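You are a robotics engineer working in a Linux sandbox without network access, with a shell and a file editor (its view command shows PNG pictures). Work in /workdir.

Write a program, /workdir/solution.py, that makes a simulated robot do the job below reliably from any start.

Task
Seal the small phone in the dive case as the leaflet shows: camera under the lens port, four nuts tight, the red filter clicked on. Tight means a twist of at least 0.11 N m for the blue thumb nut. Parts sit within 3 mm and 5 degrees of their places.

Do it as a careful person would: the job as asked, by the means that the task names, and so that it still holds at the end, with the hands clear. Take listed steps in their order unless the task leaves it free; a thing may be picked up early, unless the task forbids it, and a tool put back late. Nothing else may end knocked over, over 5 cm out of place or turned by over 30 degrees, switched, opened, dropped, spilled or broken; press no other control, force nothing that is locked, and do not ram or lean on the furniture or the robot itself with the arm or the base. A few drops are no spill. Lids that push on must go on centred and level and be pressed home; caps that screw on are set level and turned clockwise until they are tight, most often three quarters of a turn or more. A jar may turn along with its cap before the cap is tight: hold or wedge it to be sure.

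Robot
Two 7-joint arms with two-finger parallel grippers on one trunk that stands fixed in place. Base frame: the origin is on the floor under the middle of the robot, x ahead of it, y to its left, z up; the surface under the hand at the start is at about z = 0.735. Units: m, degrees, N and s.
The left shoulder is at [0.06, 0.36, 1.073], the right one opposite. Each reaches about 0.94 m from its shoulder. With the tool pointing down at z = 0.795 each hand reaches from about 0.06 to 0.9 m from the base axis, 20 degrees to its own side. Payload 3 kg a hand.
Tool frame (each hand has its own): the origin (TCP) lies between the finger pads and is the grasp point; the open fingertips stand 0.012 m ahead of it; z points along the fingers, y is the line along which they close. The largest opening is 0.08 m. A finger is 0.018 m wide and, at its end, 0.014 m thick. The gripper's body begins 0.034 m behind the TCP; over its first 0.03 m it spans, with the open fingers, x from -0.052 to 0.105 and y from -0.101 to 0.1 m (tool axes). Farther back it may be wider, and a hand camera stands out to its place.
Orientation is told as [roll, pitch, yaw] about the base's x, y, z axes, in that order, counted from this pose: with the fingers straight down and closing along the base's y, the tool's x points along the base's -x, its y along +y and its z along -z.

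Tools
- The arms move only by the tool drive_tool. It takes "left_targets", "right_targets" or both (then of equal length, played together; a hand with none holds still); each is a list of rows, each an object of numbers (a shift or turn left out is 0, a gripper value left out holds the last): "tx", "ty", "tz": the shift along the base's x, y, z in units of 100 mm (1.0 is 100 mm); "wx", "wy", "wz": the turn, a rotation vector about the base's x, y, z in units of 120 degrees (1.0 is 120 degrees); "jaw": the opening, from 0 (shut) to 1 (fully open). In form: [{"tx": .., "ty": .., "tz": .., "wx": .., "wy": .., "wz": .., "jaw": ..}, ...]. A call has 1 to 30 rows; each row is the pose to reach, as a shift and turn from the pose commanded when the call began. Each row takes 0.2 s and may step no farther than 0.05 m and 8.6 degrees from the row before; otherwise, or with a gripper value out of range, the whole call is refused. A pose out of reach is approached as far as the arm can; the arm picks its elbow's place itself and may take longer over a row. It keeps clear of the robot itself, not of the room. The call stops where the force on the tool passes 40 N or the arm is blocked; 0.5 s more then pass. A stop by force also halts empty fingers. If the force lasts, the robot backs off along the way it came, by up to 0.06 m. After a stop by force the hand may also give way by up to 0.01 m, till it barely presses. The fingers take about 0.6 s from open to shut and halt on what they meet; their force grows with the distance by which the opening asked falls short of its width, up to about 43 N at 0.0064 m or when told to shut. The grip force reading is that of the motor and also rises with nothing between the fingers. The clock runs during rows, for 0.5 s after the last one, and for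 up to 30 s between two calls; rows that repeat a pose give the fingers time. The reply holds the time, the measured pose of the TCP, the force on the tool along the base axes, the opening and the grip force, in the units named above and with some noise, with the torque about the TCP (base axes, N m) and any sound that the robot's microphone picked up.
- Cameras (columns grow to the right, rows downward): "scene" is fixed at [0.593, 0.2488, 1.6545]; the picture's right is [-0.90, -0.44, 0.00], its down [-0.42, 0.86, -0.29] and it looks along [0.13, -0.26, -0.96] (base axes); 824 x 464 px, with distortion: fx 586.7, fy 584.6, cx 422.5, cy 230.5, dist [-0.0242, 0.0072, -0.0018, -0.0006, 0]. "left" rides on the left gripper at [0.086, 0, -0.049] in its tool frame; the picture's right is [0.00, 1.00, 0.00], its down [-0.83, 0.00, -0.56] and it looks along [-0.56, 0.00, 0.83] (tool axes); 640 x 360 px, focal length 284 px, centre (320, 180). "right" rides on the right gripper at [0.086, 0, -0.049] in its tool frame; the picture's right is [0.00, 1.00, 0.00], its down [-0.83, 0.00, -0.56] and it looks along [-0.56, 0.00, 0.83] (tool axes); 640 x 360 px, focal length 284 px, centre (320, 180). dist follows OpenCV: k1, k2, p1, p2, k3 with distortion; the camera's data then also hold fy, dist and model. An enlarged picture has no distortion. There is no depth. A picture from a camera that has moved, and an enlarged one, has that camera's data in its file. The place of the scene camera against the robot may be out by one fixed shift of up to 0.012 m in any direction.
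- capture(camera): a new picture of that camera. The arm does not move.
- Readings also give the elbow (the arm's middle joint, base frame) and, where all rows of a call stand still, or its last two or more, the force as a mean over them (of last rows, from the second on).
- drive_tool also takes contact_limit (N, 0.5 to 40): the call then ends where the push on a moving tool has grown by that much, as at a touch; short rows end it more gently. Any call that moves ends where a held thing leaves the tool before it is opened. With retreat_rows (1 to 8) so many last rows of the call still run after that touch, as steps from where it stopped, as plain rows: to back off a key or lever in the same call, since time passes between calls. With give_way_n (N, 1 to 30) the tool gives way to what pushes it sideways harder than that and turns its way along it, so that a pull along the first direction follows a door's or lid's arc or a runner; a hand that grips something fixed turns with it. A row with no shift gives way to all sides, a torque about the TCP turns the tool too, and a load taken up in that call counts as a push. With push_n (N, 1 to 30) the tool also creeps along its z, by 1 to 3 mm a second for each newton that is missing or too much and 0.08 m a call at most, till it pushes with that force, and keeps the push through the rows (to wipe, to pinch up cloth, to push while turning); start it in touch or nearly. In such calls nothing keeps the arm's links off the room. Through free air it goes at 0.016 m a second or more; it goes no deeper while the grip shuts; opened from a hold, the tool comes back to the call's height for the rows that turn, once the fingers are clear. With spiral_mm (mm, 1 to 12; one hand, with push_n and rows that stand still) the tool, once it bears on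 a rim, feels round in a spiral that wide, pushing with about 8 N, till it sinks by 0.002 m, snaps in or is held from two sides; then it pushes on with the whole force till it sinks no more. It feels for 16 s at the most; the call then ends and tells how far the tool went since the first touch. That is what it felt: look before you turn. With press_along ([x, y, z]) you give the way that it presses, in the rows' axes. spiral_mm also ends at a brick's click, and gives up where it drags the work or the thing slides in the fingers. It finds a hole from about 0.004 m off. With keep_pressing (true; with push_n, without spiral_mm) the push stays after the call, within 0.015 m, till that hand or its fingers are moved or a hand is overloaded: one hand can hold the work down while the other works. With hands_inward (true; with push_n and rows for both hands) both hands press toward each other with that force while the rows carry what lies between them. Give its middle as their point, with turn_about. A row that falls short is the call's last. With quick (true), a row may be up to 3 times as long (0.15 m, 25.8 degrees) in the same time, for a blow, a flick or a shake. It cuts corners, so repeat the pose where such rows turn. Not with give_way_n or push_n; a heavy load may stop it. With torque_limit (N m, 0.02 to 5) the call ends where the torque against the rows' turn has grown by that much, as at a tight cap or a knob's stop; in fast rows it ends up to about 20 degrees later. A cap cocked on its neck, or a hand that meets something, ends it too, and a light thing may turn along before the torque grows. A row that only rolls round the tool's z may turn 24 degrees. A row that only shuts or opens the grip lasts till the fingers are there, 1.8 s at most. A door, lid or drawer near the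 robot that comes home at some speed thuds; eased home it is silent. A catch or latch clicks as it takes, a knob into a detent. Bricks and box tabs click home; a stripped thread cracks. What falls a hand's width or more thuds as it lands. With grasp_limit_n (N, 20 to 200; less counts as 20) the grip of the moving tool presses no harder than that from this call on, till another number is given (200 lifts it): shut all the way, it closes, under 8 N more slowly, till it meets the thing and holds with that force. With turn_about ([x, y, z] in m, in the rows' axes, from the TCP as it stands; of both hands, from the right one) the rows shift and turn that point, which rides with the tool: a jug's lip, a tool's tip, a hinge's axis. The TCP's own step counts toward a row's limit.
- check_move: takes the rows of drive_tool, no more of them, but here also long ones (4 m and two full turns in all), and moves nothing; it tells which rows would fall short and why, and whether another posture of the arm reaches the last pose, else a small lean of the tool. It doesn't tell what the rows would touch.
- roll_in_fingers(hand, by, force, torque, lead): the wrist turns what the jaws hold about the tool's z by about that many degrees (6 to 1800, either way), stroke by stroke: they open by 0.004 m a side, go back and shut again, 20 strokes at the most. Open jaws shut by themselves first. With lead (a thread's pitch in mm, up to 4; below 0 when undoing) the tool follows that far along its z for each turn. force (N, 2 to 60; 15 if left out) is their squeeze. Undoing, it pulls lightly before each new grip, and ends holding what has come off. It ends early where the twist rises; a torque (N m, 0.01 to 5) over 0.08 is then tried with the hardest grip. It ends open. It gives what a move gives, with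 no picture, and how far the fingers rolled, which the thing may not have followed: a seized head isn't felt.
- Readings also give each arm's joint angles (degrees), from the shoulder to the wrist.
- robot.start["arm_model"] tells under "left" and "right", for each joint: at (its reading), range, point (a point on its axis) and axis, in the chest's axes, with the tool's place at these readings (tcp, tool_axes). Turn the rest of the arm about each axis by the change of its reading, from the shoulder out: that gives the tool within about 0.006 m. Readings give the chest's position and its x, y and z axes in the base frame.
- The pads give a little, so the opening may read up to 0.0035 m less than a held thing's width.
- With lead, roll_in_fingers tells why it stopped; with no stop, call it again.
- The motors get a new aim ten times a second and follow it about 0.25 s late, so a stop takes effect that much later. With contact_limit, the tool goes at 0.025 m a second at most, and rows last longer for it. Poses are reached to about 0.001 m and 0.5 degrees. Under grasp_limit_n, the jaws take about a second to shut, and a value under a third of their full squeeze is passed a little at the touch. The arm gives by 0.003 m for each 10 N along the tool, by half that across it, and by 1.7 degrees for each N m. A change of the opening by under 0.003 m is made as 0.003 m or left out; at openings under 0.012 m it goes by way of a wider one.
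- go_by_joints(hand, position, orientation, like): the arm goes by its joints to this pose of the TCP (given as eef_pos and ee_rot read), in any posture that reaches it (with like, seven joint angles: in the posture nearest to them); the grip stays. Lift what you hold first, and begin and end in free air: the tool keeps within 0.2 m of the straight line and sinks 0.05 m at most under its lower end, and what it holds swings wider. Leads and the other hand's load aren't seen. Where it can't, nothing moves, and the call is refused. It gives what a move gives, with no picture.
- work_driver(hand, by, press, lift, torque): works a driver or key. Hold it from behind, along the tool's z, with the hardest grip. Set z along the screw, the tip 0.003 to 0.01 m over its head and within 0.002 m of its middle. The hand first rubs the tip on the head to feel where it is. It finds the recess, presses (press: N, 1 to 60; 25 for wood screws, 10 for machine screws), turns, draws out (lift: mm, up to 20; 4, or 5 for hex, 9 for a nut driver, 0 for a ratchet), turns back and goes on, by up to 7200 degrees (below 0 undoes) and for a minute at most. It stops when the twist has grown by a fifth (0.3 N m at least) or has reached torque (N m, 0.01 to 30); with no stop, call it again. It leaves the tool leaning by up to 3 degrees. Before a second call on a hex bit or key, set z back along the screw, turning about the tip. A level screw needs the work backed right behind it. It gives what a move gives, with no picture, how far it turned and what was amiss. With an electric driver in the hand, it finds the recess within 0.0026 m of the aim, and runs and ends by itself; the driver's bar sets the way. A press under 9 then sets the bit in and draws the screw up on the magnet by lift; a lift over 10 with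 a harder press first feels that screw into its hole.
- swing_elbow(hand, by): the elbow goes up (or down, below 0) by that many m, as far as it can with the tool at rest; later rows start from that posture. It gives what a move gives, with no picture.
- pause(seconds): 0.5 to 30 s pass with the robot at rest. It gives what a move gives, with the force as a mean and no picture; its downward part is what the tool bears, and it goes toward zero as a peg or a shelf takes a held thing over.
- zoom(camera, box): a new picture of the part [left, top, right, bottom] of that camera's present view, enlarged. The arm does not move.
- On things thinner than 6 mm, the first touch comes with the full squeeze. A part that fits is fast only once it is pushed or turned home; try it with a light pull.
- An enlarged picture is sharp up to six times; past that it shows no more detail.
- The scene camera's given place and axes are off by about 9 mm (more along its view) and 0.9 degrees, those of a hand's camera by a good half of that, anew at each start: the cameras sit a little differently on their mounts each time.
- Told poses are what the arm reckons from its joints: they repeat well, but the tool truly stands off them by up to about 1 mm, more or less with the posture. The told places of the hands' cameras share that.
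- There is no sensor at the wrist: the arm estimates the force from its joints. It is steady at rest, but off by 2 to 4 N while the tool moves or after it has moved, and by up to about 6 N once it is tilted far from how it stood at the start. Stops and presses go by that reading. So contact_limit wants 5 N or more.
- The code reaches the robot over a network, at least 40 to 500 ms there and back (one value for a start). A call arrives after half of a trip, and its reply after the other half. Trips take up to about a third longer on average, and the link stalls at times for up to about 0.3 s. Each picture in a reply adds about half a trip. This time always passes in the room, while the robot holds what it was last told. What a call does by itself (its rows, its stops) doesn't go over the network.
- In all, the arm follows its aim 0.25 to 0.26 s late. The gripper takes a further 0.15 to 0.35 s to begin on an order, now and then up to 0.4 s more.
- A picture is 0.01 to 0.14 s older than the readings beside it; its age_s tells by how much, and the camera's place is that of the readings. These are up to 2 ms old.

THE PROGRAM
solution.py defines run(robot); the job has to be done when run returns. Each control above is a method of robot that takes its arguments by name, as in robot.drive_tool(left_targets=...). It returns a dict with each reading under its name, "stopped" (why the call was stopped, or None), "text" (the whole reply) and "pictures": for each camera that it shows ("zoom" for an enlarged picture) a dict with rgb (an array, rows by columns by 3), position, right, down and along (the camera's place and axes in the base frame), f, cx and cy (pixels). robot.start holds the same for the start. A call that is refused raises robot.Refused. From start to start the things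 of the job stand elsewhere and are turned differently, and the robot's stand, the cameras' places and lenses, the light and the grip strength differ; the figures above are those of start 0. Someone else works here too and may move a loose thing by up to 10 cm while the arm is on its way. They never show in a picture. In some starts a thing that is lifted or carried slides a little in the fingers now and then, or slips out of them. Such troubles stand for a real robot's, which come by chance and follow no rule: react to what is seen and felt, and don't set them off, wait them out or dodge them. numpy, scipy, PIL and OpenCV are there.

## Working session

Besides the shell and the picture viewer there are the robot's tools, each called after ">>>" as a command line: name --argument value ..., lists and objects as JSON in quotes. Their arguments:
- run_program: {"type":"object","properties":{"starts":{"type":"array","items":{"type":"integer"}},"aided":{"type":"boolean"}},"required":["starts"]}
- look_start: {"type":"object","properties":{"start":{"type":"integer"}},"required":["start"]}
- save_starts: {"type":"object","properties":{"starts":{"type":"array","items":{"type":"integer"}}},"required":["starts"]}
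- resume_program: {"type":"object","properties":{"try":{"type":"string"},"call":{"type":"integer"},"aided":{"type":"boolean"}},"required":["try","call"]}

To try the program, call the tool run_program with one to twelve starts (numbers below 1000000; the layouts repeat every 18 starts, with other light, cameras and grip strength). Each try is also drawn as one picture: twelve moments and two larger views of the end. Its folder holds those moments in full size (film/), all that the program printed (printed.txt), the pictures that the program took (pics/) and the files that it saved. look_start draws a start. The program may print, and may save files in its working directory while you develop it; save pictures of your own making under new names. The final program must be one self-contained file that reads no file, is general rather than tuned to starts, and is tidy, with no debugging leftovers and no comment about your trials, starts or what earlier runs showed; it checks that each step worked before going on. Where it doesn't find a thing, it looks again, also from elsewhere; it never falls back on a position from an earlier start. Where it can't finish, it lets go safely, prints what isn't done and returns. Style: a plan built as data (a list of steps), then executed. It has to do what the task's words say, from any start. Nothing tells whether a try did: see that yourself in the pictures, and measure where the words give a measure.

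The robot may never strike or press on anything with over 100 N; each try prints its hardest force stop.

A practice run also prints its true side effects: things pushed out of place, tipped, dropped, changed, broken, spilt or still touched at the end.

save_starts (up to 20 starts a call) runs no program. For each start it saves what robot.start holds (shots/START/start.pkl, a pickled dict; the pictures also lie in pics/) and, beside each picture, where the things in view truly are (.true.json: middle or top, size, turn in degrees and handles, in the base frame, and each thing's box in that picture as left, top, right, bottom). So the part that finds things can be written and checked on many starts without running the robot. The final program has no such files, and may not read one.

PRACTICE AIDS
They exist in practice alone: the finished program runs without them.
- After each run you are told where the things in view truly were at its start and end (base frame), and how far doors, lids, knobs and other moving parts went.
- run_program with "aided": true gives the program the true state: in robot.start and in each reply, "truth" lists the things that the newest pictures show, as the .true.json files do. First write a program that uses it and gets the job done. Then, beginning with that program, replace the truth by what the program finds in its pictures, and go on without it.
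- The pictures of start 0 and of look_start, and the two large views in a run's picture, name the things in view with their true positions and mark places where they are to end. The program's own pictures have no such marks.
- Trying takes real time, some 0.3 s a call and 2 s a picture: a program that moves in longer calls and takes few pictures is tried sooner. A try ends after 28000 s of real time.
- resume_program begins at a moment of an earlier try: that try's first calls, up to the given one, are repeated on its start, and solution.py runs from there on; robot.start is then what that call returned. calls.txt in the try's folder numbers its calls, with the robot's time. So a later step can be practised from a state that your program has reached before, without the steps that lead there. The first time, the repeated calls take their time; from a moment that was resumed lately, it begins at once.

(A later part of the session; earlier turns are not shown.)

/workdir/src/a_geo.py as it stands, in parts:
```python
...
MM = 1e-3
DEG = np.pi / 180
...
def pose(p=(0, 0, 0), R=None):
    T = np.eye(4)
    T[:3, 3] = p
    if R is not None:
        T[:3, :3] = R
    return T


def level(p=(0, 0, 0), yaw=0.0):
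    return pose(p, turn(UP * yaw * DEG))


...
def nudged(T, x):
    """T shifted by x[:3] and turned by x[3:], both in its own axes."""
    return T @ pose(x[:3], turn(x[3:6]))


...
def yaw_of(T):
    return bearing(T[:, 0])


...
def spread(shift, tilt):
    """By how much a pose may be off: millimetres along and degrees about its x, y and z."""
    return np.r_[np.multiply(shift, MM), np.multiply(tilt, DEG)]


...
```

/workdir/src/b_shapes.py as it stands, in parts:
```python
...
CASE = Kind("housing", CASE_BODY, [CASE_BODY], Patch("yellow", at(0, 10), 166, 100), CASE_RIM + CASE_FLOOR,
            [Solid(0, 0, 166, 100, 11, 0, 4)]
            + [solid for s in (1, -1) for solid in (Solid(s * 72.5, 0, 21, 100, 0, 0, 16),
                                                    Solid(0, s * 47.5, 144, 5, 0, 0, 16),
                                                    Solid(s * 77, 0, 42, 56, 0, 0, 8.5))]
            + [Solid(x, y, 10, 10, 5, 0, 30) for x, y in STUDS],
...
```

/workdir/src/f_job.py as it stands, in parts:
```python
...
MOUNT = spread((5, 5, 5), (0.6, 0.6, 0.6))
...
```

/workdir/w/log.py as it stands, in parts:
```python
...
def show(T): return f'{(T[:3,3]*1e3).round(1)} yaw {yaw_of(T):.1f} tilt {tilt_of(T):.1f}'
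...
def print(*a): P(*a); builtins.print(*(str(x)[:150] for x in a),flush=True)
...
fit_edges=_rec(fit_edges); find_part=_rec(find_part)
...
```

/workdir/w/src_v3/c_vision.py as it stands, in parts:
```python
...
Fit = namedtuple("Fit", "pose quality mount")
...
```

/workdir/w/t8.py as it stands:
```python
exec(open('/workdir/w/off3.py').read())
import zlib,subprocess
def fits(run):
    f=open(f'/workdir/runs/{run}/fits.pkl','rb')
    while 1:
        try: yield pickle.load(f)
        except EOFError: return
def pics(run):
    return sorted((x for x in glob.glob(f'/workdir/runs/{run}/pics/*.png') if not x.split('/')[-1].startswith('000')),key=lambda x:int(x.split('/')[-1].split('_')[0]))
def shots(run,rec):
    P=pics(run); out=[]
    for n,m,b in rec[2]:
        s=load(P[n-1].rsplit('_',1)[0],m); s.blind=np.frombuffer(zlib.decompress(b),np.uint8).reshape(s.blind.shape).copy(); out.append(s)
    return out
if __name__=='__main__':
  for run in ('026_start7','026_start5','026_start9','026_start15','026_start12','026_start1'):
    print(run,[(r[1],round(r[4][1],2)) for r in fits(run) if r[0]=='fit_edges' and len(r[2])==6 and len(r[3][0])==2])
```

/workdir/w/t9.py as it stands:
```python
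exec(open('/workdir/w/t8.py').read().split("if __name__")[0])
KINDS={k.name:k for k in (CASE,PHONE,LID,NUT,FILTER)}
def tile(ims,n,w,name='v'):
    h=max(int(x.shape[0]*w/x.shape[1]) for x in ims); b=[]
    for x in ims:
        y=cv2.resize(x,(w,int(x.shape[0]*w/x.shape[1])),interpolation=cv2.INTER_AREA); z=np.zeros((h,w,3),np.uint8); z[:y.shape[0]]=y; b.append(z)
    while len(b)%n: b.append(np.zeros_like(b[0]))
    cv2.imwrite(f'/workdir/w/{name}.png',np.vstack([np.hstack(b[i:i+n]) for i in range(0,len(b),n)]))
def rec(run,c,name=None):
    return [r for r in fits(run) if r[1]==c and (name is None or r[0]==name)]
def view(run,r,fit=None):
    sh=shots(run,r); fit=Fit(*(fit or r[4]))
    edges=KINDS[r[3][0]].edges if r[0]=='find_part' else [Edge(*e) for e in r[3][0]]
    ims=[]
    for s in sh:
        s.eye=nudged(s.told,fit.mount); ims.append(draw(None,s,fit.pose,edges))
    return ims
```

>>> run_program --starts '[11,13,16,18,20,21,23,25,27,30,33,35]'

```text
start 11: the program ran to its end; ended at 696 s after 577 calls; force stops 2, the hardest at 40 N; side effects: none; picture: runs/033_start11/film.png
truly, at the start (base frame, m): dive housing middle [0.634, -0.093, 0.756], turned -91.0 degrees; small teal phone middle [0.625, 0.008, 0.745], turned 99.0 degrees; clear housing lid middle [0.661, -0.266, 0.75], turned 58.0 degrees; blue thumb nut middle [0.521, 0.123, 0.746], turned -114.0 degrees; blue thumb nut middle [0.57, 0.167, 0.746], turned 124.0 degrees; blue thumb nut middle [0.745, 0.145, 0.746], turned 106.0 degrees; blue thumb nut middle [0.743, -0.016, 0.746], turned -52.0 degrees; red lens filter middle [0.502, 0.057, 0.747], turned 114.0 degrees; dive case board middle [0.626, -0.093, 0.738], turned -91.0 degrees
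truly, at the end (base frame, m): dive housing middle [0.397, -0.02, 0.75], turned 180.0 degrees; small teal phone middle [0.397, -0.028, 0.743], turned -180.0 degrees; clear housing lid middle [0.597, -0.06, 0.75], turned 90.0 degrees; blue thumb nut middle [0.521, 0.123, 0.746], turned -114.0 degrees; blue thumb nut middle [0.57, 0.167, 0.746], turned 124.0 degrees; blue thumb nut middle [0.745, 0.145, 0.746], turned 106.0 degrees; blue thumb nut middle [0.743, -0.016, 0.746], turned -52.0 degrees; red lens filter middle [0.502, 0.057, 0.747], turned 114.0 degrees; dive case board middle [0.626, -0.093, 0.738], turned -91.0 degrees; short pink lead middle [0.519, 0.688, 0.737]; narrow pink plug middle [0.602, 0.669, 0.739], turned -90.0 degrees
Setback at 'put the lid on, port over the camera': the fingers did not close squarely on the lid
Setback at 'put the lid on, port over the camera': the housing is not seen where it should be
Setback at 'put the lid on, port over the camera': the housing is not seen where it should be
Setback at 'put the lid on, port over the camera': the housing is not seen where it should be
Setback at 'put the lid on, port over the camera': the housing is not seen where it should be
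Setback at 'put the lid on, port over the camera': the fingers did not close squarely on the lid
Setback at 'put the lid on, port over the camera': the housing is not seen where it should be
Setback at 'put the lid on, port over the camera': the housing is not seen where it should be
Not done: put the lid on, port over the camera; set nut 1 on its stud; screw nut 1 down; set nut 2 on its stud; screw nut 2 down; set nut 3 on its stu

start 13: the program ran to its end; ended at 1866 s after 957 calls; force stops 0; side effects: none; picture: runs/033_start13/film.png
truly, at the start (base frame, m): dive housing middle [0.635, -0.137, 0.756], turned -108.0 degrees; small teal phone middle [0.703, 0.029, 0.745], turned -104.0 degrees; clear housing lid middle [0.665, -0.364, 0.75], turned 1.0 degrees; blue thumb nut middle [0.607, 0.144, 0.746], turned -74.0 degrees; blue thumb nut middle [0.55, 0.11, 0.746], turned -93.0 degrees; blue thumb nut middle [0.566, 0.055, 0.746], turned 44.0 degrees; blue thumb nut middle [0.796, 0.049, 0.746], turned 108.0 degrees; red lens filter middle [0.592, -0.024, 0.747], turned -141.0 degrees; dive case board middle [0.681, -0.113, 0.738], turned -90.0 degrees
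truly, at the end (base frame, m): dive housing middle [0.445, 0.018, 0.75], turned 174.0 degrees; small teal phone middle [0.445, 0.01, 0.743], turned 174.0 degrees; clear housing lid middle [0.444, 0.01, 0.76], turned 174.0 degrees; blue thumb nut middle [0.489, 0.08, 0.761], turned -59.0 degrees; blue thumb nut middle [0.414, 0.087, 0.761], turned -5.0 degrees; blue thumb nut middle [0.475, -0.066, 0.761], turned -88.0 degrees; blue thumb nut middle [0.399, -0.058, 0.761], turned -13.0 degrees; red lens filter middle [0.586, -0.015, 0.747], turned -136.0 degrees; dive case board middle [0.681, -0.113, 0.738], turned -90.0 degrees; short pink lead middle [0.568, 0.689, 0.737]
Setback at 'lay the phone in, camera at the port's end': the phone is not seen where it should be
Setback at 'put the lid on, port over the camera': the lid is not seen where it should be
Setback at 'tighten nuts 1 and 2': the left arm stopped: out of reach
Setback at 'tighten nuts 1 and 2': the left arm stopped: out of reach
Setback at 'tighten nuts 1 and 2': the left arm stopped: out of reach
Setback at 'tighten nuts 1 and 2': the left arm stopped: out of reach
Setback at 'tighten nuts 1 and 2': the left arm stopped: out of reach
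Setback at 'tighten nuts 1 and 2': the left arm stopped: out of reach
Setback at 'tighten nuts 1 and 2': the left arm stopped: out of reach
Setback at 'tighten nuts 1 and 2': the left arm stopped: out of reach
Not done: tighten nuts 1 and 2; tighten nuts 3 and 4; set the filter on the port; click the filter on; draw the hands back

start 16: the program ran to its end; ended at 1980 s after 852 calls; force stops 0; side effects: none; picture: runs/033_start16/film.png
truly, at the start (base frame, m): dive housing middle [0.695, -0.076, 0.756], turned 119.0 degrees; small teal phone middle [0.79, 0.116, 0.745], turned -165.0 degrees; clear housing lid middle [0.792, -0.244, 0.75], turned -91.0 degrees; blue thumb nut middle [0.648, 0.148, 0.746], turned 148.0 degrees; blue thumb nut middle [0.596, 0.224, 0.74], turned 53.0 degrees; blue thumb nut middle [0.651, 0.101, 0.746], turned 161.0 degrees; blue thumb nut middle [0.885, 0.129, 0.746], turned 76.0 degrees; red lens filter middle [0.658, 0.058, 0.747], turned -91.0 degrees; dive case board middle [0.75, -0.074, 0.738], turned -91.0 degrees
truly, at the end (base frame, m): dive housing middle [0.542, 0.005, 0.753], turned -160.0 degrees; small teal phone middle [0.545, -0.002, 0.747], turned -161.0 degrees; clear housing lid middle [0.545, -0.002, 0.763], turned -160.0 degrees; blue thumb nut middle [0.556, 0.079, 0.765], turned 122.0 degrees; blue thumb nut middle [0.484, 0.054, 0.762], turned 45.0 degrees; blue thumb nut middle [0.604, -0.058, 0.767], turned 48.0 degrees; blue thumb nut middle [0.533, -0.084, 0.764], turned 143.0 degrees; red lens filter middle [0.559, -0.044, 0.768], turned -16.0 degrees
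Setback at 'set nut 4 on its stud': go_by_joints was refused: it found no way there; nothing moved
Setback at 'set nut 4 on its stud': the housing is not seen where it should be
Setback at 'set nut 4 on its stud': the housing is not seen where it should be
Done: the phone is sealed in, four nuts are tight and the filter is clicked on.

start 18: the program ran to its end; ended at 1704 s after 690 calls; force stops 0; side effects: none; picture: runs/033_start18/film.png
truly, at the start (base frame, m): dive housing middle [0.741, 0.0, 0.756], turned -93.0 degrees; small teal phone middle [0.696, 0.119, 0.745], turned 85.0 degrees; clear housing lid middle [0.71, -0.149, 0.75], turned -92.0 degrees; blue thumb nut middle [0.664, 0.269, 0.745], turned 28.0 degrees; blue thumb nut middle [0.691, 0.229, 0.746], turned 174.0 degrees; blue thumb nut middle [0.611, 0.237, 0.746], turned -15.0 degrees; blue thumb nut middle [0.862, 0.109, 0.746], turned 175.0 degrees; red lens filter middle [0.617, -0.009, 0.747], turned -2.0 degrees; dive case board middle [0.734, 0.001, 0.738], turned -93.0 degrees
truly, at the end (base frame, m): dive housing middle [0.455, -0.011, 0.75], turned 171.0 degrees; small teal phone middle [0.454, -0.019, 0.743], turned 171.0 degrees; clear housing lid middle [0.455, -0.018, 0.76], turned 171.0 degrees; blue thumb nut middle [0.503, 0.048, 0.761], turned -53.0 degrees; blue thumb nut middle [0.428, 0.06, 0.761], turned 141.0 degrees; blue thumb nut middle [0.48, -0.096, 0.761], turned 137.0 degrees; blue thumb nut middle [0.405, -0.084, 0.761], turned -9.0 degrees; red lens filter middle [0.448, -0.062, 0.764], turned -70.0 degrees
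Done: the phone is sealed in, four nuts are tight and the filter is clicked on.

start 20: the program ran to its end; ended at 1674 s after 687 calls; force stops 0; side effects: none; picture: runs/033_start20/film.png
truly, at the start (base frame, m): dive housing middle [0.638, 0.124, 0.756], turned -93.0 degrees; small teal phone middle [0.679, 0.31, 0.745], turned 148.0 degrees; clear housing lid middle [0.574, -0.11, 0.75], turned 43.0 degrees; blue thumb nut middle [0.587, 0.203, 0.746], turned -178.0 degrees; blue thumb nut middle [0.584, 0.322, 0.746], turned 0.0 degrees; blue thumb nut middle [0.496, 0.307, 0.743], turned -63.0 degrees; blue thumb nut middle [0.772, 0.265, 0.746], turned 95.0 degrees; red lens filter middle [0.499, 0.237, 0.747], turned 172.0 degrees; dive case board middle [0.631, 0.125, 0.738], turned -93.0 degrees
truly, at the end (base frame, m): dive housing middle [0.389, -0.003, 0.75], turned 173.0 degrees; small teal phone middle [0.388, -0.011, 0.743], turned 174.0 degrees; clear housing lid middle [0.389, -0.012, 0.76], turned 173.0 degrees; blue thumb nut middle [0.417, -0.088, 0.761], turned 3.0 degrees; blue thumb nut middle [0.434, 0.057, 0.761], turned -24.0 degrees; blue thumb nut middle [0.359, 0.066, 0.761], turned -99.0 degrees; blue thumb nut middle [0.342, -0.079, 0.761], turned 64.0 degrees; red lens filter middle [0.383, -0.055, 0.764], turned 85.0 degrees; dive case board middle [0.631, 0.125, 0.738], turned -93.0 degrees
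Setback at 'set nut 2 on its stud': the nut slipped out of the fingers
Done: the phone is sealed in, four nuts are tight and the filter is clicked on.

start 21: the program ran to its end; ended at 1644 s after 700 calls; force stops 0; side effects: none; picture: runs/033_start21/film.png
truly, at the start (base frame, m): dive housing middle [0.648, -0.095, 0.756], turned -90.0 degrees; small teal phone middle [0.606, 0.024, 0.745], turned -64.0 degrees; clear housing lid middle [0.685, -0.292, 0.75], turned 144.0 degrees; blue thumb nut middle [0.579, 0.148, 0.746], turned 17.0 degrees; blue thumb nut middle [0.571, 0.104, 0.746], turned -84.0 degrees; blue thumb nut middle [0.635, 0.16, 0.746], turned 147.0 degrees; blue thumb nut middle [0.774, 0.015, 0.746], turned 173.0 degrees; red lens filter middle [0.737, 0.14, 0.747], turned 40.0 degrees; dive case board middle [0.64, -0.095, 0.738], turned -90.0 degrees
truly, at the end (base frame, m): dive housing middle [0.427, -0.004, 0.75], turned 171.0 degrees; small teal phone middle [0.426, -0.011, 0.743], turned 171.0 degrees; clear housing lid middle [0.426, -0.011, 0.76], turned 171.0 degrees; blue thumb nut middle [0.4, 0.067, 0.761], turned -81.0 degrees; blue thumb nut middle [0.451, -0.089, 0.761], turned -168.0 degrees; blue thumb nut middle [0.475, 0.055, 0.761], turned 5.0 degrees; blue thumb nut middle [0.376, -0.077, 0.761], turned -84.0 degrees; red lens filter middle [0.419, -0.054, 0.764], turned -25.0 degrees; short pink lead middle [0.518, 0.689, 0.737]; dive case board middle [0.64, -0.095, 0.738], turned -90.0 degrees; narrow pink plug middle [0.602, 0.669, 0.739], turned -90.0 degrees
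Setback at 'lay the phone in, camera at the port's end': the phone is not seen where it should be
Done: the phone is sealed in, four nuts are tight and the filter is clicked on.

start 23: the program ran to its end; ended at 1683 s after 706 calls; force stops 0; side effects: none; picture: runs/033_start23/film.png
truly, at the start (base frame, m): dive housing middle [0.791, -0.051, 0.756], turned -13.0 degrees; small teal phone middle [0.776, 0.137, 0.745], turned 98.0 degrees; clear housing lid middle [0.671, -0.236, 0.75], turned -115.0 degrees; blue thumb nut middle [0.774, 0.262, 0.744], turned 123.0 degrees; blue thumb nut middle [0.609, 0.028, 0.746], turned -48.0 degrees; blue thumb nut middle [0.596, -0.027, 0.746], turned -156.0 degrees; blue thumb nut middle [0.84, 0.215, 0.746], turned -145.0 degrees; red lens filter middle [0.616, 0.161, 0.747], turned 59.0 degrees; dive case board middle [0.723, -0.005, 0.738], turned -92.0 degrees
truly, at the end (base frame, m): dive housing middle [0.448, 0.009, 0.75], turned 174.0 degrees; small teal phone middle [0.448, 0.002, 0.743], turned 174.0 degrees; clear housing lid middle [0.448, 0.001, 0.76], turned 174.0 degrees; blue thumb nut middle [0.402, -0.067, 0.761], turned 56.0 degrees; blue thumb nut middle [0.417, 0.078, 0.761], turned 14.0 degrees; blue thumb nut middle [0.478, -0.075, 0.761], turned -114.0 degrees; blue thumb nut middle [0.493, 0.07, 0.761], turned 133.0 degrees; red lens filter middle [0.443, -0.043, 0.764], turned 96.0 degrees
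Setback at 'set nut 3 on its stud': the nut is not seen where it should be
Done: the phone is sealed in, four nuts are tight and the filter is clicked on.

start 25: the program ran to its end; ended at 1895 s after 800 calls; force stops 0; side effects: none; picture: runs/033_start25/film.png
truly, at the start (base frame, m): dive housing middle [0.65, -0.011, 0.756], turned -93.0 degrees; small teal phone middle [0.681, 0.141, 0.745], turned 91.0 degrees; clear housing lid middle [0.686, -0.207, 0.75], turned 147.0 degrees; blue thumb nut middle [0.533, 0.071, 0.746], turned 127.0 degrees; blue thumb nut middle [0.512, 0.031, 0.746], turned 70.0 degrees; blue thumb nut middle [0.526, 0.232, 0.746], turned 157.0 degrees; blue thumb nut middle [0.784, 0.009, 0.744], turned -110.0 degrees; red lens filter middle [0.524, 0.163, 0.747], turned 35.0 degrees; dive case board middle [0.642, -0.011, 0.738], turned -93.0 degrees
truly, at the end (base frame, m): dive housing middle [0.407, -0.001, 0.75], turned 173.0 degrees; small teal phone middle [0.406, -0.008, 0.743], turned 174.0 degrees; clear housing lid middle [0.407, -0.008, 0.76], turned 173.0 degrees; blue thumb nut middle [0.377, 0.069, 0.761], turned 177.0 degrees; blue thumb nut middle [0.435, -0.085, 0.761], turned 15.0 degrees; blue thumb nut middle [0.453, 0.06, 0.761], turned 133.0 degrees; blue thumb nut middle [0.36, -0.076, 0.761], turned 146.0 degrees; red lens filter middle [0.402, -0.052, 0.764], turned 69.0 degrees
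Setback at 'bring the housing within reach of both hands': the housing slipped out of the fingers
Setback at 'bring the housing within reach of both hands': the housing slipped out of the fingers
Setback at 'put the lid on, port over the camera': the lid slipped out of the fingers
Done: the phone is sealed in, four nuts are tight and the filter is clicked on.

start 27: the program ran to its end; ended at 1703 s after 739 calls; force stops 1, the hardest at 40 N; side effects: none; picture: runs/033_start27/film.png
truly, at the start (base frame, m): dive housing middle [0.558, -0.184, 0.756], turned -3.0 degrees; small teal phone middle [0.765, -0.079, 0.745], turned -171.0 degrees; clear housing lid middle [0.72, -0.339, 0.75], turned -147.0 degrees; blue thumb nut middle [0.62, -0.023, 0.746], turned 73.0 degrees; blue thumb nut middle [0.575, 0.062, 0.746], turned 47.0 degrees; blue thumb nut middle [0.614, 0.048, 0.746], turned -16.0 degrees; blue thumb nut middle [0.833, -0.051, 0.744], turned 108.0 degrees; red lens filter middle [0.549, 0.12, 0.745], turned 119.0 degrees; dive case board middle [0.69, -0.145, 0.738], turned -90.0 degrees
truly, at the end (base frame, m): dive housing middle [0.43, 0.004, 0.75], turned 176.0 degrees; small teal phone middle [0.43, -0.003, 0.743], turned 176.0 degrees; clear housing lid middle [0.43, -0.003, 0.76], turned 176.0 degrees; blue thumb nut middle [0.462, -0.079, 0.761], turned 22.0 degrees; blue thumb nut middle [0.397, 0.072, 0.761], turned -24.0 degrees; blue thumb nut middle [0.472, 0.066, 0.761], turned -123.0 degrees; blue thumb nut middle [0.386, -0.074, 0.761], turned 112.0 degrees; red lens filter middle [0.427, -0.047, 0.764], turned 74.0 degrees; short pink lead middle [0.568, 0.639, 0.737]; dive case board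 middle [0.69, -0.145, 0.738], turned -90.0 degrees; narrow pink plug middle [0.652, 0.619, 0.739], turned -90.0 degrees
Setback at 'put the lid on, port over the camera': the lid slipped out of the fingers
Setback at 'set nut 4 on its stud': the nut slipped out of the fingers
Done: the phone is sealed in, four nuts are tight and the filter is clicked on.

start 30: the program ran to its end; ended at 1838 s after 790 calls; force stops 0; side effects: none; picture: runs/033_start30/film.png
truly, at the start (base frame, m): dive housing middle [0.553, 0.008, 0.756], turned 55.0 degrees; small teal phone middle [0.544, 0.222, 0.745], turned -174.0 degrees; clear housing lid middle [0.63, -0.189, 0.75], turned -173.0 degrees; blue thumb nut middle [0.705, 0.013, 0.746], turned 20.0 degrees; blue thumb nut middle [0.642, 0.201, 0.746], turned -121.0 degrees; blue thumb nut middle [0.774, 0.276, 0.743], turned -4.0 degrees; blue thumb nut middle [0.778, 0.031, 0.74], turned 172.0 degrees; red lens filter middle [0.67, 0.258, 0.747], turned -15.0 degrees; dive case board middle [0.629, 0.01, 0.738], turned -93.0 degrees
truly, at the end (base frame, m): dive housing middle [0.415, 0.018, 0.75], turned 176.0 degrees; small teal phone middle [0.415, 0.01, 0.743], turned 176.0 degrees; clear housing lid middle [0.415, 0.011, 0.76], turned 176.0 degrees; blue thumb nut middle [0.447, -0.065, 0.761], turned -175.0 degrees; blue thumb nut middle [0.382, 0.086, 0.761], turned -102.0 degrees; blue thumb nut middle [0.371, -0.06, 0.761], turned -171.0 degrees; blue thumb nut middle [0.458, 0.08, 0.761], turned -37.0 degrees; red lens filter middle [0.412, -0.033, 0.764], turned -54.0 degrees
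Setback at 'set nut 3 on its stud': the nut slipped out of the fingers
Setback at 'set nut 4 on its stud': the fingers met something on the way to the nut
Done: the phone is sealed in, four nuts are tight and the filter is clicked on.

start 33: the program ran to its end; ended at 2120 s after 765 calls; force stops 0; side effects: none; picture: runs/033_start33/film.png
truly, at the start (base frame, m): dive housing middle [0.694, -0.185, 0.756], turned 116.0 degrees; small teal phone middle [0.774, 0.081, 0.745], turned 86.0 degrees; clear housing lid middle [0.647, -0.385, 0.75], turned -27.0 degrees; blue thumb nut middle [0.59, 0.014, 0.746], turned 163.0 degrees; blue thumb nut middle [0.546, 0.002, 0.74], turned -130.0 degrees; blue thumb nut middle [0.705, -0.001, 0.746], turned -5.0 degrees; blue thumb nut middle [0.821, -0.044, 0.746], turned -114.0 degrees; red lens filter middle [0.648, -0.046, 0.747], turned -96.0 degrees; dive case board middle [0.693, -0.183, 0.738], turned -91.0 degrees
truly, at the end (base frame, m): dive housing middle [0.441, 0.01, 0.75], turned 174.0 degrees; small teal phone middle [0.44, 0.003, 0.743], turned 175.0 degrees; clear housing lid middle [0.44, 0.002, 0.76], turned 174.0 degrees; blue thumb nut middle [0.41, 0.079, 0.761], turned -129.0 degrees; blue thumb nut middle [0.471, -0.074, 0.761], turned 34.0 degrees; blue thumb nut middle [0.485, 0.071, 0.761], turned 100.0 degrees; blue thumb nut middle [0.395, -0.067, 0.761], turned -176.0 degrees; red lens filter middle [0.435, -0.042, 0.764], turned -59.0 degrees; short pink lead middle [0.568, 0.639, 0.737]; dive case board middle [0.693, -0.183, 0.738], turned -91.0 degrees; narrow pink plug middle [0.652, 0.619, 0.739], turned -90.0 degrees
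Setback at 'set the filter on the port': the filter slipped out of the fingers
Done: the phone is sealed in, four nuts are tight and the filter is clicked on.

start 35: the program ran to its end; ended at 1664 s after 699 calls; force stops 0; side effects: none; picture: runs/033_start35/film.png
truly, at the start (base frame, m): dive housing middle [0.52, 0.012, 0.756], turned 86.0 degrees; small teal phone middle [0.694, -0.018, 0.745], turned 9.0 degrees; clear housing lid middle [0.618, -0.22, 0.75], turned 17.0 degrees; blue thumb nut middle [0.617, 0.221, 0.746], turned 28.0 degrees; blue thumb nut middle [0.512, 0.216, 0.746], turned -88.0 degrees; blue thumb nut middle [0.775, 0.269, 0.744], turned -48.0 degrees; blue thumb nut middle [0.768, 0.184, 0.746], turned -118.0 degrees; red lens filter middle [0.699, 0.182, 0.747], turned 130.0 degrees; dive case board middle [0.64, 0.005, 0.738], turned -90.0 degrees
truly, at the end (base frame, m): dive housing middle [0.423, 0.004, 0.75], turned 175.0 degrees; small teal phone middle [0.422, -0.003, 0.743], turned 175.0 degrees; clear housing lid middle [0.422, -0.003, 0.76], turned 175.0 degrees; blue thumb nut middle [0.391, 0.073, 0.761], turned -68.0 degrees; blue thumb nut middle [0.453, -0.079, 0.761], turned 56.0 degrees; blue thumb nut middle [0.378, -0.072, 0.761], turned 44.0 degrees; blue thumb nut middle [0.467, 0.066, 0.761], turned 102.0 degrees; red lens filter middle [0.419, -0.047, 0.764], turned 44.0 degrees
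Done: the phone is sealed in, four nuts are tight and the filter is clicked on.
```

```bash
cd /workdir; sed -n '/== 6 /,$p' runs/033_start11/log.txt | cut -c1-200 | head -32; echo; sed -n '/== 15 /,$p' runs/033_start13/log.txt | cut -c1-330 | head -14
```

```text
[  200.9 c182 p56] == 6 put the lid on, port over the camera  (real 125 s, table 734.7)
[  210.3 c189 p58]   fit lid q 0.93 [ 660.8 -265.8  738.7] yaw 148.9 tilt 0.9 | d [ 0.5  0.9 -2.3] 
[  214.7 c195 p59]   fit lid q 1.00 [ 660.7 -266.1  737.2] yaw 148.8 tilt 0.0 | d [-0.1 -0.3 -1.5] 
[  219.8 c198 p59]    feel right 16.0 short 0.0 F [-1.6 -1.7  2.2] gap 0.0278
[  220.7 c199 p59]    drive_tool ['stopped in row 1 (right hand): the force on the tool passed its limit at 40 N (the readings are from after the stop); the commande']
[  221.7 c200 p59] Setback at 'put the lid on, port over the camera': the fingers did not close squarely on the lid
[  246.7 c222 p67]   board q 0.72
[  246.7 c222 p67]   board [625.3 -92.8 734.7] yaw -0.7 tilt 0.0 | housing [397. -28.]; phone [397. -28.]; lid [ 664. -263.]; nut [744. -17.]; nut [746. 144.]; nut [521. 123.]; nut [571. 167.]; filter
[  255.6 c228 p69]   fit housing q 0.80 [397.6 -27.3 732.4] yaw -89.5 tilt 0.2 | d [ 1.   0.4 -3.1] 
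[  262.9 c234 p71]   fit lid q 0.96 [ 663.1 -263.5  737.9] yaw 149.5 tilt 1.2 | d [-0.7 -0.3 -2.8] 
[  267.8 c240 p72]   fit lid q 1.00 [ 662.8 -264.2  737. ] yaw 149.1 tilt 0.0 | d [-0.3 -0.7 -0.9] 
[  272.0 c242 p72]    feel right 16.0 short 0.0 F [-2.1 -1.5  3.4] gap 0.0273
[  274.9 c244 p72]   grasp lid right cost 0.7 final True lean 0 yaw -31 stretch 0.536 open 28 gap 15.6 grip 30.2 held [ 3.2  0.  21.4] 0
[  280.2 c248 p73]   fit lid q 1.00 [398.7 -26.5 777.2] yaw -89.6 tilt 0.2 | d [0.9 0.8 0.9] 
[  280.2 c249 p74]   fit housing q 0.26 [397.9 -27.7 731.6] yaw -89.5 tilt 0.2 | d [ 0.3 -0.3 -0.8] 
[  280.2 c249 p74] Setback at 'put the lid on, port over the camera': the housing is not seen where it should be
[  290.9 c255 p74]    feel right 24.0 short 0.0 F [-1.5 -0.3 -0.5] gap 0.0156
[  294.0 c257 p74]   put lid [595.6 -62.4 741. ] yaw -179.9 tilt 0.2 lean 0
[  315.2 c277 p82]   board q 0.69
[  315.2 c277 p82]   board [627.  -93.7 734.7] yaw -1.3 tilt 0.0 | housing [398. -27.]; phone [398. -28.]; lid [595. -60.]; nut [745. 145.]; nut [521. 123.]; nut [570. 166.]; nut [744. -17.]; filter [
[  324.6 c283 p84]   fit housing q 0.80 [396.9 -27.5 732.2] yaw -89.2 tilt 0.1 | d [-0.7 -0.1 -0.2] 
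[  332.0 c289 p86]   fit lid q 0.92 [595.4 -59.7 739. ] yaw -179.4 tilt 1.2 | d [ 0.2  0.3 -1.7] 
[  335.9 c295 p87]   fit lid q 1.00 [595.5 -60.1 737.5] yaw -179.5 tilt 0.0 | d [ 0.1 -0.4 -1.5] 
[  340.1 c297 p87]    feel right 16.0 short 0.0 F [-2.4 -0.1  1.4] gap 0.0276
[  343.1 c299 p87]   grasp lid right cost 0.2 final True lean 0 yaw 1 stretch 0.539 open 28 gap 15.6 grip 29.6 held [ 3.4  0.  20.7] 0
[  348.1 c303 p88]   fit lid q 0.95 [397.5 -27.5 775.9] yaw -89.2 tilt 0.4 | d [ 0.5 -0.  -0.5] 
[  348.1 c304 p89]   fit housing q 0.28 [397.5 -27.8 731.5] yaw -89.5 tilt 0.2 | d [ 0.6 -0.3 -0.6] 
[  348.1 c304 p89] Setback at 'put the lid on, port over the camera': the housing is not seen where it should be
[  358.9 c310 p89]    feel right 24.0 short 0.8 F [-0.2 -2.1 -0.6] gap 0.0156
[  362.0 c312 p89]   put lid [618.4 -33.5 740.8] yaw -179.8 tilt 0.1 lean 0
[  386.4 c332 p97]   board q 0.72
[  386.4 c332 p97]   board [627.7 -92.7 734.7] yaw -1.3 tilt 0.0 | housing [397. -27.]; phone [397. -28.]; lid [618. -33.]; nut [571. 167.]; nut [744. -17.]; nut [522. 123.]; nut [747. 145.]; filter [

[ 1288.9 c603 p164] == 15 tighten nuts 1 and 2  (real 703 s, table 734.0)
[ 1293.4 c606 p165]   fit housing q 0.92 [443.7  10.8 735.4] yaw -95.6 tilt 0.1 | d [-0.1 -0.7  1.7] 
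[ 1298.3 c609 p166]   fit housing q 0.94 [443.4  10.7 733.8] yaw -95.2 tilt 0.2 | d [-0.3 -0.  -1.6] 
[ 1305.2 c613 p166]    feel right 14.0 short 0.0 F [ 1.5 -2.8  0.3] gap 0.0276
[ 1314.8 c618 p166]    feel left 14.0 short 0.0 F [ 1.3 -0.7  0.1] gap 0.0276
[ 1319.5 c620 p166]    drive_tool ['left hand out of reach, approached as far as the arm can: row 3 (row 3: the arm would meet the other arm; short by 0.002 m and 7.0']
[ 1319.5 c620 p166] Setback at 'tighten nuts 1 and 2': the left arm stopped: out of reach
[ 1329.3 c622 p166]    glide left [ 420.  360. 1000.] yaw 180.0 tilt 0.0 [  0.4 -27.9  -0.6 157.9  -0.1  50.   -0.2] [-0.  0.  1.  0.  0. -0.  0.] low 762 err 0.9 t 4.8 real 1.4
[ 1353.1 c643 p174]   board q 0.99
[ 1353.1 c643 p174]   board [ 680.4 -113.5  734. ] yaw -0.1 tilt 0.0 | housing [443.  11.]; phone [444.  11.]; lid [443.  10.]; nut [475. -65.]; nut [412.  87.]; nut [488.  80.]; nut [399. -59.]; filter [586. -15.]
[ 1363.6 c650 p176]   fit housing q 0.93 [443.8  10.8 735.6] yaw -95.7 tilt 0.2 | d [0.4 0.1 1.7] 
[ 1366.7 c653 p177]   fit housing q 0.88 [443.7  10.5 735.8] yaw -95.7 tilt 0.1 | d [-0.1 -0.3  0.3] 
[ 1372.9 c657 p178]   fit housing q 0.89 [443.4  10.9 733.9] yaw -95.3 tilt 0.3 | d [-0.3  0.4 -1.9] 
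[ 1380.7 c662 p178]    feel right 14.0 short 0.0 F [ 2.6 -2.6 -0.4] gap 0.0276
```

```bash
cd /workdir; sed -n '/== 13 /,/== 14 /p' runs/033_start16/log.txt | cut -c1-220 | head -30; echo; grep -B6 -A3 "limit at 40" runs/033_start27/log.txt | cut -c1-200; echo; grep -c " glide " runs/033_*/log.txt
```

```text
[  982.9 c407 p113] == 13 set nut 4 on its stud  (real 509 s, table 735.0)
[  994.7 c415 p115]   fit nut q 1.00 [885.1 129.  747.3] yaw 111.5 tilt 0.4 | d [-1.5  1.3  0.3] 
[ 1005.1 c422 p116]   fit nut q 0.74 [885.2 129.  747.3] yaw 111.2 tilt 0.0 | d [ 0.1 -0.  -0. ] 
[ 1011.5 c425 p116]    feel left 16.0 short 0.0 F [ 0.  -1.1 -1.1] gap 0.0304
[ 1014.9 c427 p116]   grasp nut left cost 7.9 final False lean 38 yaw -173 stretch 0.696 open 30 gap 16.0 grip 37.4 held [-7.4  0.   8.6] 38
[ 1018.5 c430 p116]    glide left [562.   19.7 855.7] yaw 180.0 tilt 37.5 [  26.4   62.7  -15.9   66.8  -11.5   18.2 -140.3] [ -3. -17.  23.  14.  24.  68. 165.] low 792 err 341.7 t 0.0 real 0.5
[ 1018.5 c430 p116] Setback at 'set nut 4 on its stud': go_by_joints was refused: it found no way there; nothing moved
[ 1020.0 c433 p116]    glide left [562.   19.7 855.7] yaw 180.0 tilt 37.5 [  26.4   62.7  -15.8   66.8  -11.5   18.2 -140.4] [ -3. -17.  23.  14.  24.  68. 166.] low 792 err 341.8 t 0.0 real 0.6
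[ 1038.6 c437 p116]    feel left 108.0 short 10.5 F [-0.5 -1.5  0.5] gap 0.016
[ 1070.9 c460 p124]   board q 0.94
[ 1070.9 c460 p124]   board [749.9 -74.5 735. ] yaw -1.2 tilt 0.0 | housing [456.  -6.]; phone [456.  -6.]; lid [457.  -6.]; nut [489. -81.]; nut [423.  70.]; nut [499.  65.]; nut [883. 129.]; filter [658.  58.]
[ 1080.6 c466 p126]   fit housing q 0.89 [456.   -6.  732.5] yaw -93.1 tilt 0.2 | d [-0.2 -0.4 -3.2] 
[ 1092.3 c473 p128]   fit nut q 0.99 [884.8 128.9 747.4] yaw 91.8 tilt 0.6 | d [ 1.4 -0.6  0.9] 
[ 1103.4 c480 p129]   fit nut q 0.72 [885.1 129.6 747.4] yaw 91.4 tilt 0.0 | d [ 0.3  0.7 -0. ] 
[ 1108.5 c482 p129]    feel left 16.0 short 0.0 F [ 0.3 -1.8 -1.2] gap 0.03
[ 1111.9 c484 p129]   grasp nut left cost 7.4 final False lean 45 yaw -178 stretch 0.689 open 30 gap 16.0 grip 37.3 held [-8.2  0.   8.4] 45
[ 1124.0 c489 p129]    feel left 24.0 short 4.3 F [-1.5 -1.6  0.2] gap 0.016
[ 1127.6 c491 p129]   put nut [641.2 -12.2 746.5] yaw 120.0 tilt 0.0 lean 45
[ 1140.9 c499 p131]   fit nut q 0.77 [640.8 -13.8 743.8] yaw 133.2 tilt 11.5 | d [-0.4 -1.5 -2.7] 
[ 1147.1 c505 p132]   fit nut q 0.96 [640.  -13.7 743.9] yaw 133.1 tilt 11.5 | d [-0.8  0.1  0.1] 
[ 1153.4 c508 p132]    feel right 16.0 short 0.0 F [ 0.7 -2.1 -0.4] gap 0.0304
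[ 1157.0 c510 p132]   grasp nut right cost 2.1 final True lean 11 yaw 14 stretch 0.639 open 30 gap 17.1 grip 36.6 held [ 0.7  0.  11.8] 0
[ 1161.6 c513 p133]   fit nut q 0.95 [414.2 -77.8 809.7] yaw 56.6 tilt 7.2 | d [ 0.  -0.9  0.9] 
[ 1161.6 c514 p134]   fit housing q 0.92 [455.7  -6.  733. ] yaw -93.0 tilt 0.3 | d [-0.3  0.   0.5] 
[ 1166.8 c516 p134]    feel right 10.5 short 2.3 F [ 1.1 -0.3 -0.6] gap 0.0167
[ 1180.6 c527 p138]   fit housing q 0.82 [455.7  -5.1 732.5] yaw -93.0 tilt 0.4 | d [-0.   0.9 -0.5] 
[ 1180.6 c527 p138]   fit nut q 0.82 [413.7 -76.2 762.8] yaw -55.8 tilt 10.1 | d [-0.2  0.8 -1. ] 
[ 1180.6 c527 p138]   measured nut [ 73.3 -38.2  30.3] yaw 37.3 tilt 10.1
[ 1191.5 c533 p140]   fit nut q 0.88 [413.6 -76.7 763.7] yaw 88.8 tilt 5.3 | d [-0.  -0.5  0.9] 
[ 1198.2 c539 p141]   fit nut q 0.99 [413.7 -77.  763.7] yaw 87.7 tilt 0.0 | d [ 0.  -0.4 -0. ] 

[ 1313.8 c585 p157]    roll_in_fingers ['fingers rolled: 45.0', 'strokes: 1']
[ 1336.0 c591 p157]    roll_in_fingers ['fingers rolled: 2.0', 'strokes: 2', 'stopped: the twist at the wrist rose to the torque asked for']
[ 1357.1 c597 p157]    roll_in_fingers ['fingers rolled: 2.0', 'strokes: 2', 'stopped: the twist at the wrist rose to the torque asked for']
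[ 1379.6 c604 p157]    roll_in_fingers ['fingers rolled: 2.0', 'strokes: 2', 'stopped: the twist at the wrist rose to the torque asked for']
[ 1398.8 c609 p157]    roll_in_fingers ['fingers rolled: 2.0', 'strokes: 2', 'stopped: the twist at the wrist rose to the torque asked for']
[ 1420.6 c615 p157]    roll_in_fingers ['fingers rolled: 2.0', 'strokes: 2', 'stopped: the twist at the wrist rose to the torque asked for']
[ 1423.1 c617 p157]    drive_tool ['stopped in row 1 (right hand): the force on the tool passed its limit at 40 N (the readings are from after the stop); the commande']
[ 1441.3 c621 p157]    roll_in_fingers ['fingers rolled: 2.0', 'strokes: 2', 'stopped: the twist at the wrist rose to the torque asked for']
[ 1455.2 c628 p157] == 16 tighten nuts 3 and 4  (real 794 s, table 733.9)
[ 1458.2 c630 p158]   fit housing q 0.89 [428.5  -2.9 735.8] yaw -93.3 tilt 0.2 | d [-0.3  1.3  2.4] 

runs/033_start11/log.txt:1
runs/033_start13/log.txt:9
runs/033_start16/log.txt:3
runs/033_start18/log.txt:0
runs/033_start20/log.txt:1
runs/033_start21/log.txt:1
runs/033_start23/log.txt:0
runs/033_start25/log.txt:1
runs/033_start27/log.txt:1
runs/033_start30/log.txt:2
runs/033_start33/log.txt:2
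runs/033_start35/log.txt:0
```

```bash
cd /workdir; cat > w/t11.py <<'E'
exec(open('/workdir/w/t9.py').read())
from multiprocessing import Pool
def f(run):
    R=[r for r in fits(run) if r[0]=='find_part' and len(r[2])>2]; out=[]
    for r in R[-2:]:
        sh=shots(run,r); fit=Fit(*r[4])
        for s in sh: s.mount=fit.mount; s.eye=nudged(s.told,s.mount)
        T=level([*fit.pose[:2,3],.735],yaw_of(fit.pose))
        g=fit_edges(sh,CASE.edges,T,np.r_[spread((20,20,.005),(15,15,15)),MOUNT],8*MM)
        out.append(f'{run} n{len(sh)} q {fit.quality:.2f} {show(fit.pose)} -> q {g.quality:.2f} {show(g.pose)} dm {((g.mount-fit.mount)/[MM,MM,MM,DEG,DEG,DEG]).round(1)}')
    return '\n'.join(out)
runs=[d.split('/')[-1] for d in sorted(glob.glob('/workdir/runs/033_*'))]
print(*Pool(6).map(f,runs),sep='\n')
E
nproc; python w/t11.py | sed 's/033_start//; s/  */ /g'
```

```text
2
11 n6 q 0.80 [397.26 -27.66 731.3 ] yaw -89.5 tilt 0.0 -> q 0.76 [396.92 -27.77 735. ] yaw -90.3 tilt 0.1 dm [ 1.9 2.4 -3.2 0.2 -0.6 0.7]
11 n6 q 0.74 [395.78 -27.52 735.98] yaw -90.1 tilt 0.3 -> q 0.73 [395.88 -27.56 735. ] yaw -89.8 tilt 0.3 dm [-0.1 -0.8 0.8 -0.1 0.1 -0.2]
13 n6 q 0.68 [449.84 7.73 735.4 ] yaw -89.8 tilt 0.2 -> q 0.68 [449.88 7.71 735. ] yaw -89.7 tilt 0.2 dm [-0.1 -0.3 0.3 -0. 0. -0.1]
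13 n6 q 0.82 [450.25 8.11 733.24] yaw -89.4 tilt 0.1 -> q 0.84 [450.03 8.08 735. ] yaw -89.8 tilt 0.1 dm [ 0.8 1.4 -1.4 0.2 -0.2 0.4]
16 n6 q 0.85 [461.25 -8.51 732.17] yaw -89.6 tilt 0.2 -> q 0.84 [460.94 -8.53 735. ] yaw -90.3 tilt 0.3 dm [ 1.3 2.1 -2.3 0.2 -0.4 0.6]
16 n6 q 0.88 [460.92 -7.92 735.91] yaw -90.2 tilt 0.1 -> q 0.87 [461.01 -7.94 735. ] yaw -89.9 tilt 0.1 dm [-0.2 -0.6 0.7 -0. 0.1 -0.2]
18 n6 q 0.86 [462.12 -16.57 733.23] yaw -90.0 tilt 0.0 -> q 0.85 [461.9 -16.59 735. ] yaw -90.4 tilt 0.1 dm [ 0.7 1.2 -1.5 0.1 -0.2 0.4]
18 n6 q 0.83 [462.81 -17.51 734.53] yaw -89.9 tilt 0.1 -> q 0.82 [462.76 -17.5 735. ] yaw -90.0 tilt 0.1 dm [ 0.1 0.3 -0.4 0. -0. 0.1]
20 n6 q 0.74 [393.24 -11.56 734.37] yaw -89.8 tilt 0.3 -> q 0.75 [393.17 -11.58 735. ] yaw -90.0 tilt 0.3 dm [ 0.3 0.4 -0.5 0. -0.1 0.1]
20 n6 q 0.76 [393.64 -12.49 736.25] yaw -90.1 tilt 0.2 -> q 0.78 [393.77 -12.53 735. ] yaw -89.8 tilt 0.1 dm [-0.3 -1. 1. -0.1 0.1 -0.3]
21 n6 q 0.81 [432.9 -5.79 734.3 ] yaw -88.8 tilt 0.2 -> q 0.82 [432.83 -5.79 735. ] yaw -88.9 tilt 0.2 dm [ 0.1 0.3 -0.6 -0. -0. 0.2]
21 n6 q 0.88 [434.07 -5.55 736.64] yaw -89.0 tilt 0.3 -> q 0.84 [434.2 -5.56 735. ] yaw -88.6 tilt 0.2 dm [-0.6 -1.1 1.4 -0.1 0.2 -0.3]
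23 n6 q 0.86 [453.87 4.79 737.61] yaw -90.7 tilt 0.3 -> q 0.87 [454.13 4.76 735. ] yaw -90.0 tilt 0.2 dm [-0.6 -1.8 2.1 -0.2 0.3 -0.6]
23 n6 q 0.81 [452.33 5.49 734.05] yaw -89.8 tilt 0.3 -> q 0.81 [452.22 5.48 735. ] yaw -90.1 tilt 0.3 dm [ 0.4 0.7 -0.8 0.1 -0.1 0.2]
25 n6 q 0.84 [413.85 -0.64 732.45] yaw -89.1 tilt 0.2 -> q 0.84 [413.55 -0.69 735. ] yaw -89.7 tilt 0.2 dm [ 1.1 1.9 -2.1 0.2 -0.3 0.6]
25 n6 q 0.85 [414.99 -0.56 735.79] yaw -89.9 tilt 0.3 -> q 0.85 [415.06 -0.57 735. ] yaw -89.7 tilt 0.2 dm [-0.2 -0.6 0.6 -0.1 0.1 -0.2]
27 n6 q 0.85 [437.74 6.68 735.66] yaw -90.2 tilt 0.2 -> q 0.85 [437.82 6.66 735. ] yaw -90.1 tilt 0.2 dm [-0.1 -0.4 0.5 -0. 0.1 -0.1]
27 n6 q 0.78 [437.32 4.44 732.9 ] yaw -90.0 tilt 0.0 -> q 0.76 [437.09 4.39 735. ] yaw -90.5 tilt 0.1 dm [ 1. 1.6 -1.8 0.2 -0.3 0.4]
30 n6 q 0.82 [420.81 21.08 734.91] yaw -90.1 tilt 0.2 -> q 0.82 [420.8 21.09 735. ] yaw -90.1 tilt 0.2 dm [ 0. 0.1 -0.1 0. -0. 0. ]
30 n6 q 0.87 [421.59 19.7 733.91] yaw -90.2 tilt 0.3 -> q 0.88 [421.46 19.68 735. ] yaw -90.5 tilt 0.3 dm [ 0.4 0.7 -0.9 0.1 -0.1 0.2]
33 n6 q 0.81 [446.75 0.59 734.15] yaw -89.7 tilt 0.1 -> q 0.82 [446.66 0.56 735. ] yaw -89.9 tilt 0.1 dm [ 0.4 0.6 -0.7 0.1 -0.1 0.2]
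33 n6 q 0.85 [445.54 -0.6 736.01] yaw -90.0 tilt 0.1 -> q 0.84 [445.64 -0.62 735. ] yaw -89.8 tilt 0.1 dm [-0.2 -0.8 0.8 -0.1 0.1 -0.2]
35 n6 q 0.90 [427.98 3.82 735.54] yaw -90.2 tilt 0.2 -> q 0.90 [428.03 3.8 735. ] yaw -90.0 tilt 0.2 dm [-0.1 -0.4 0.4 -0. 0. -0.1]
35 n6 q 0.82 [428.83 2.22 734.81] yaw -90.4 tilt 0.1 -> q 0.82 [428.8 2.22 735. ] yaw -90.4 tilt 0.1 dm [ 0.1 0.1 -0.2 0. -0. 0. ]
```

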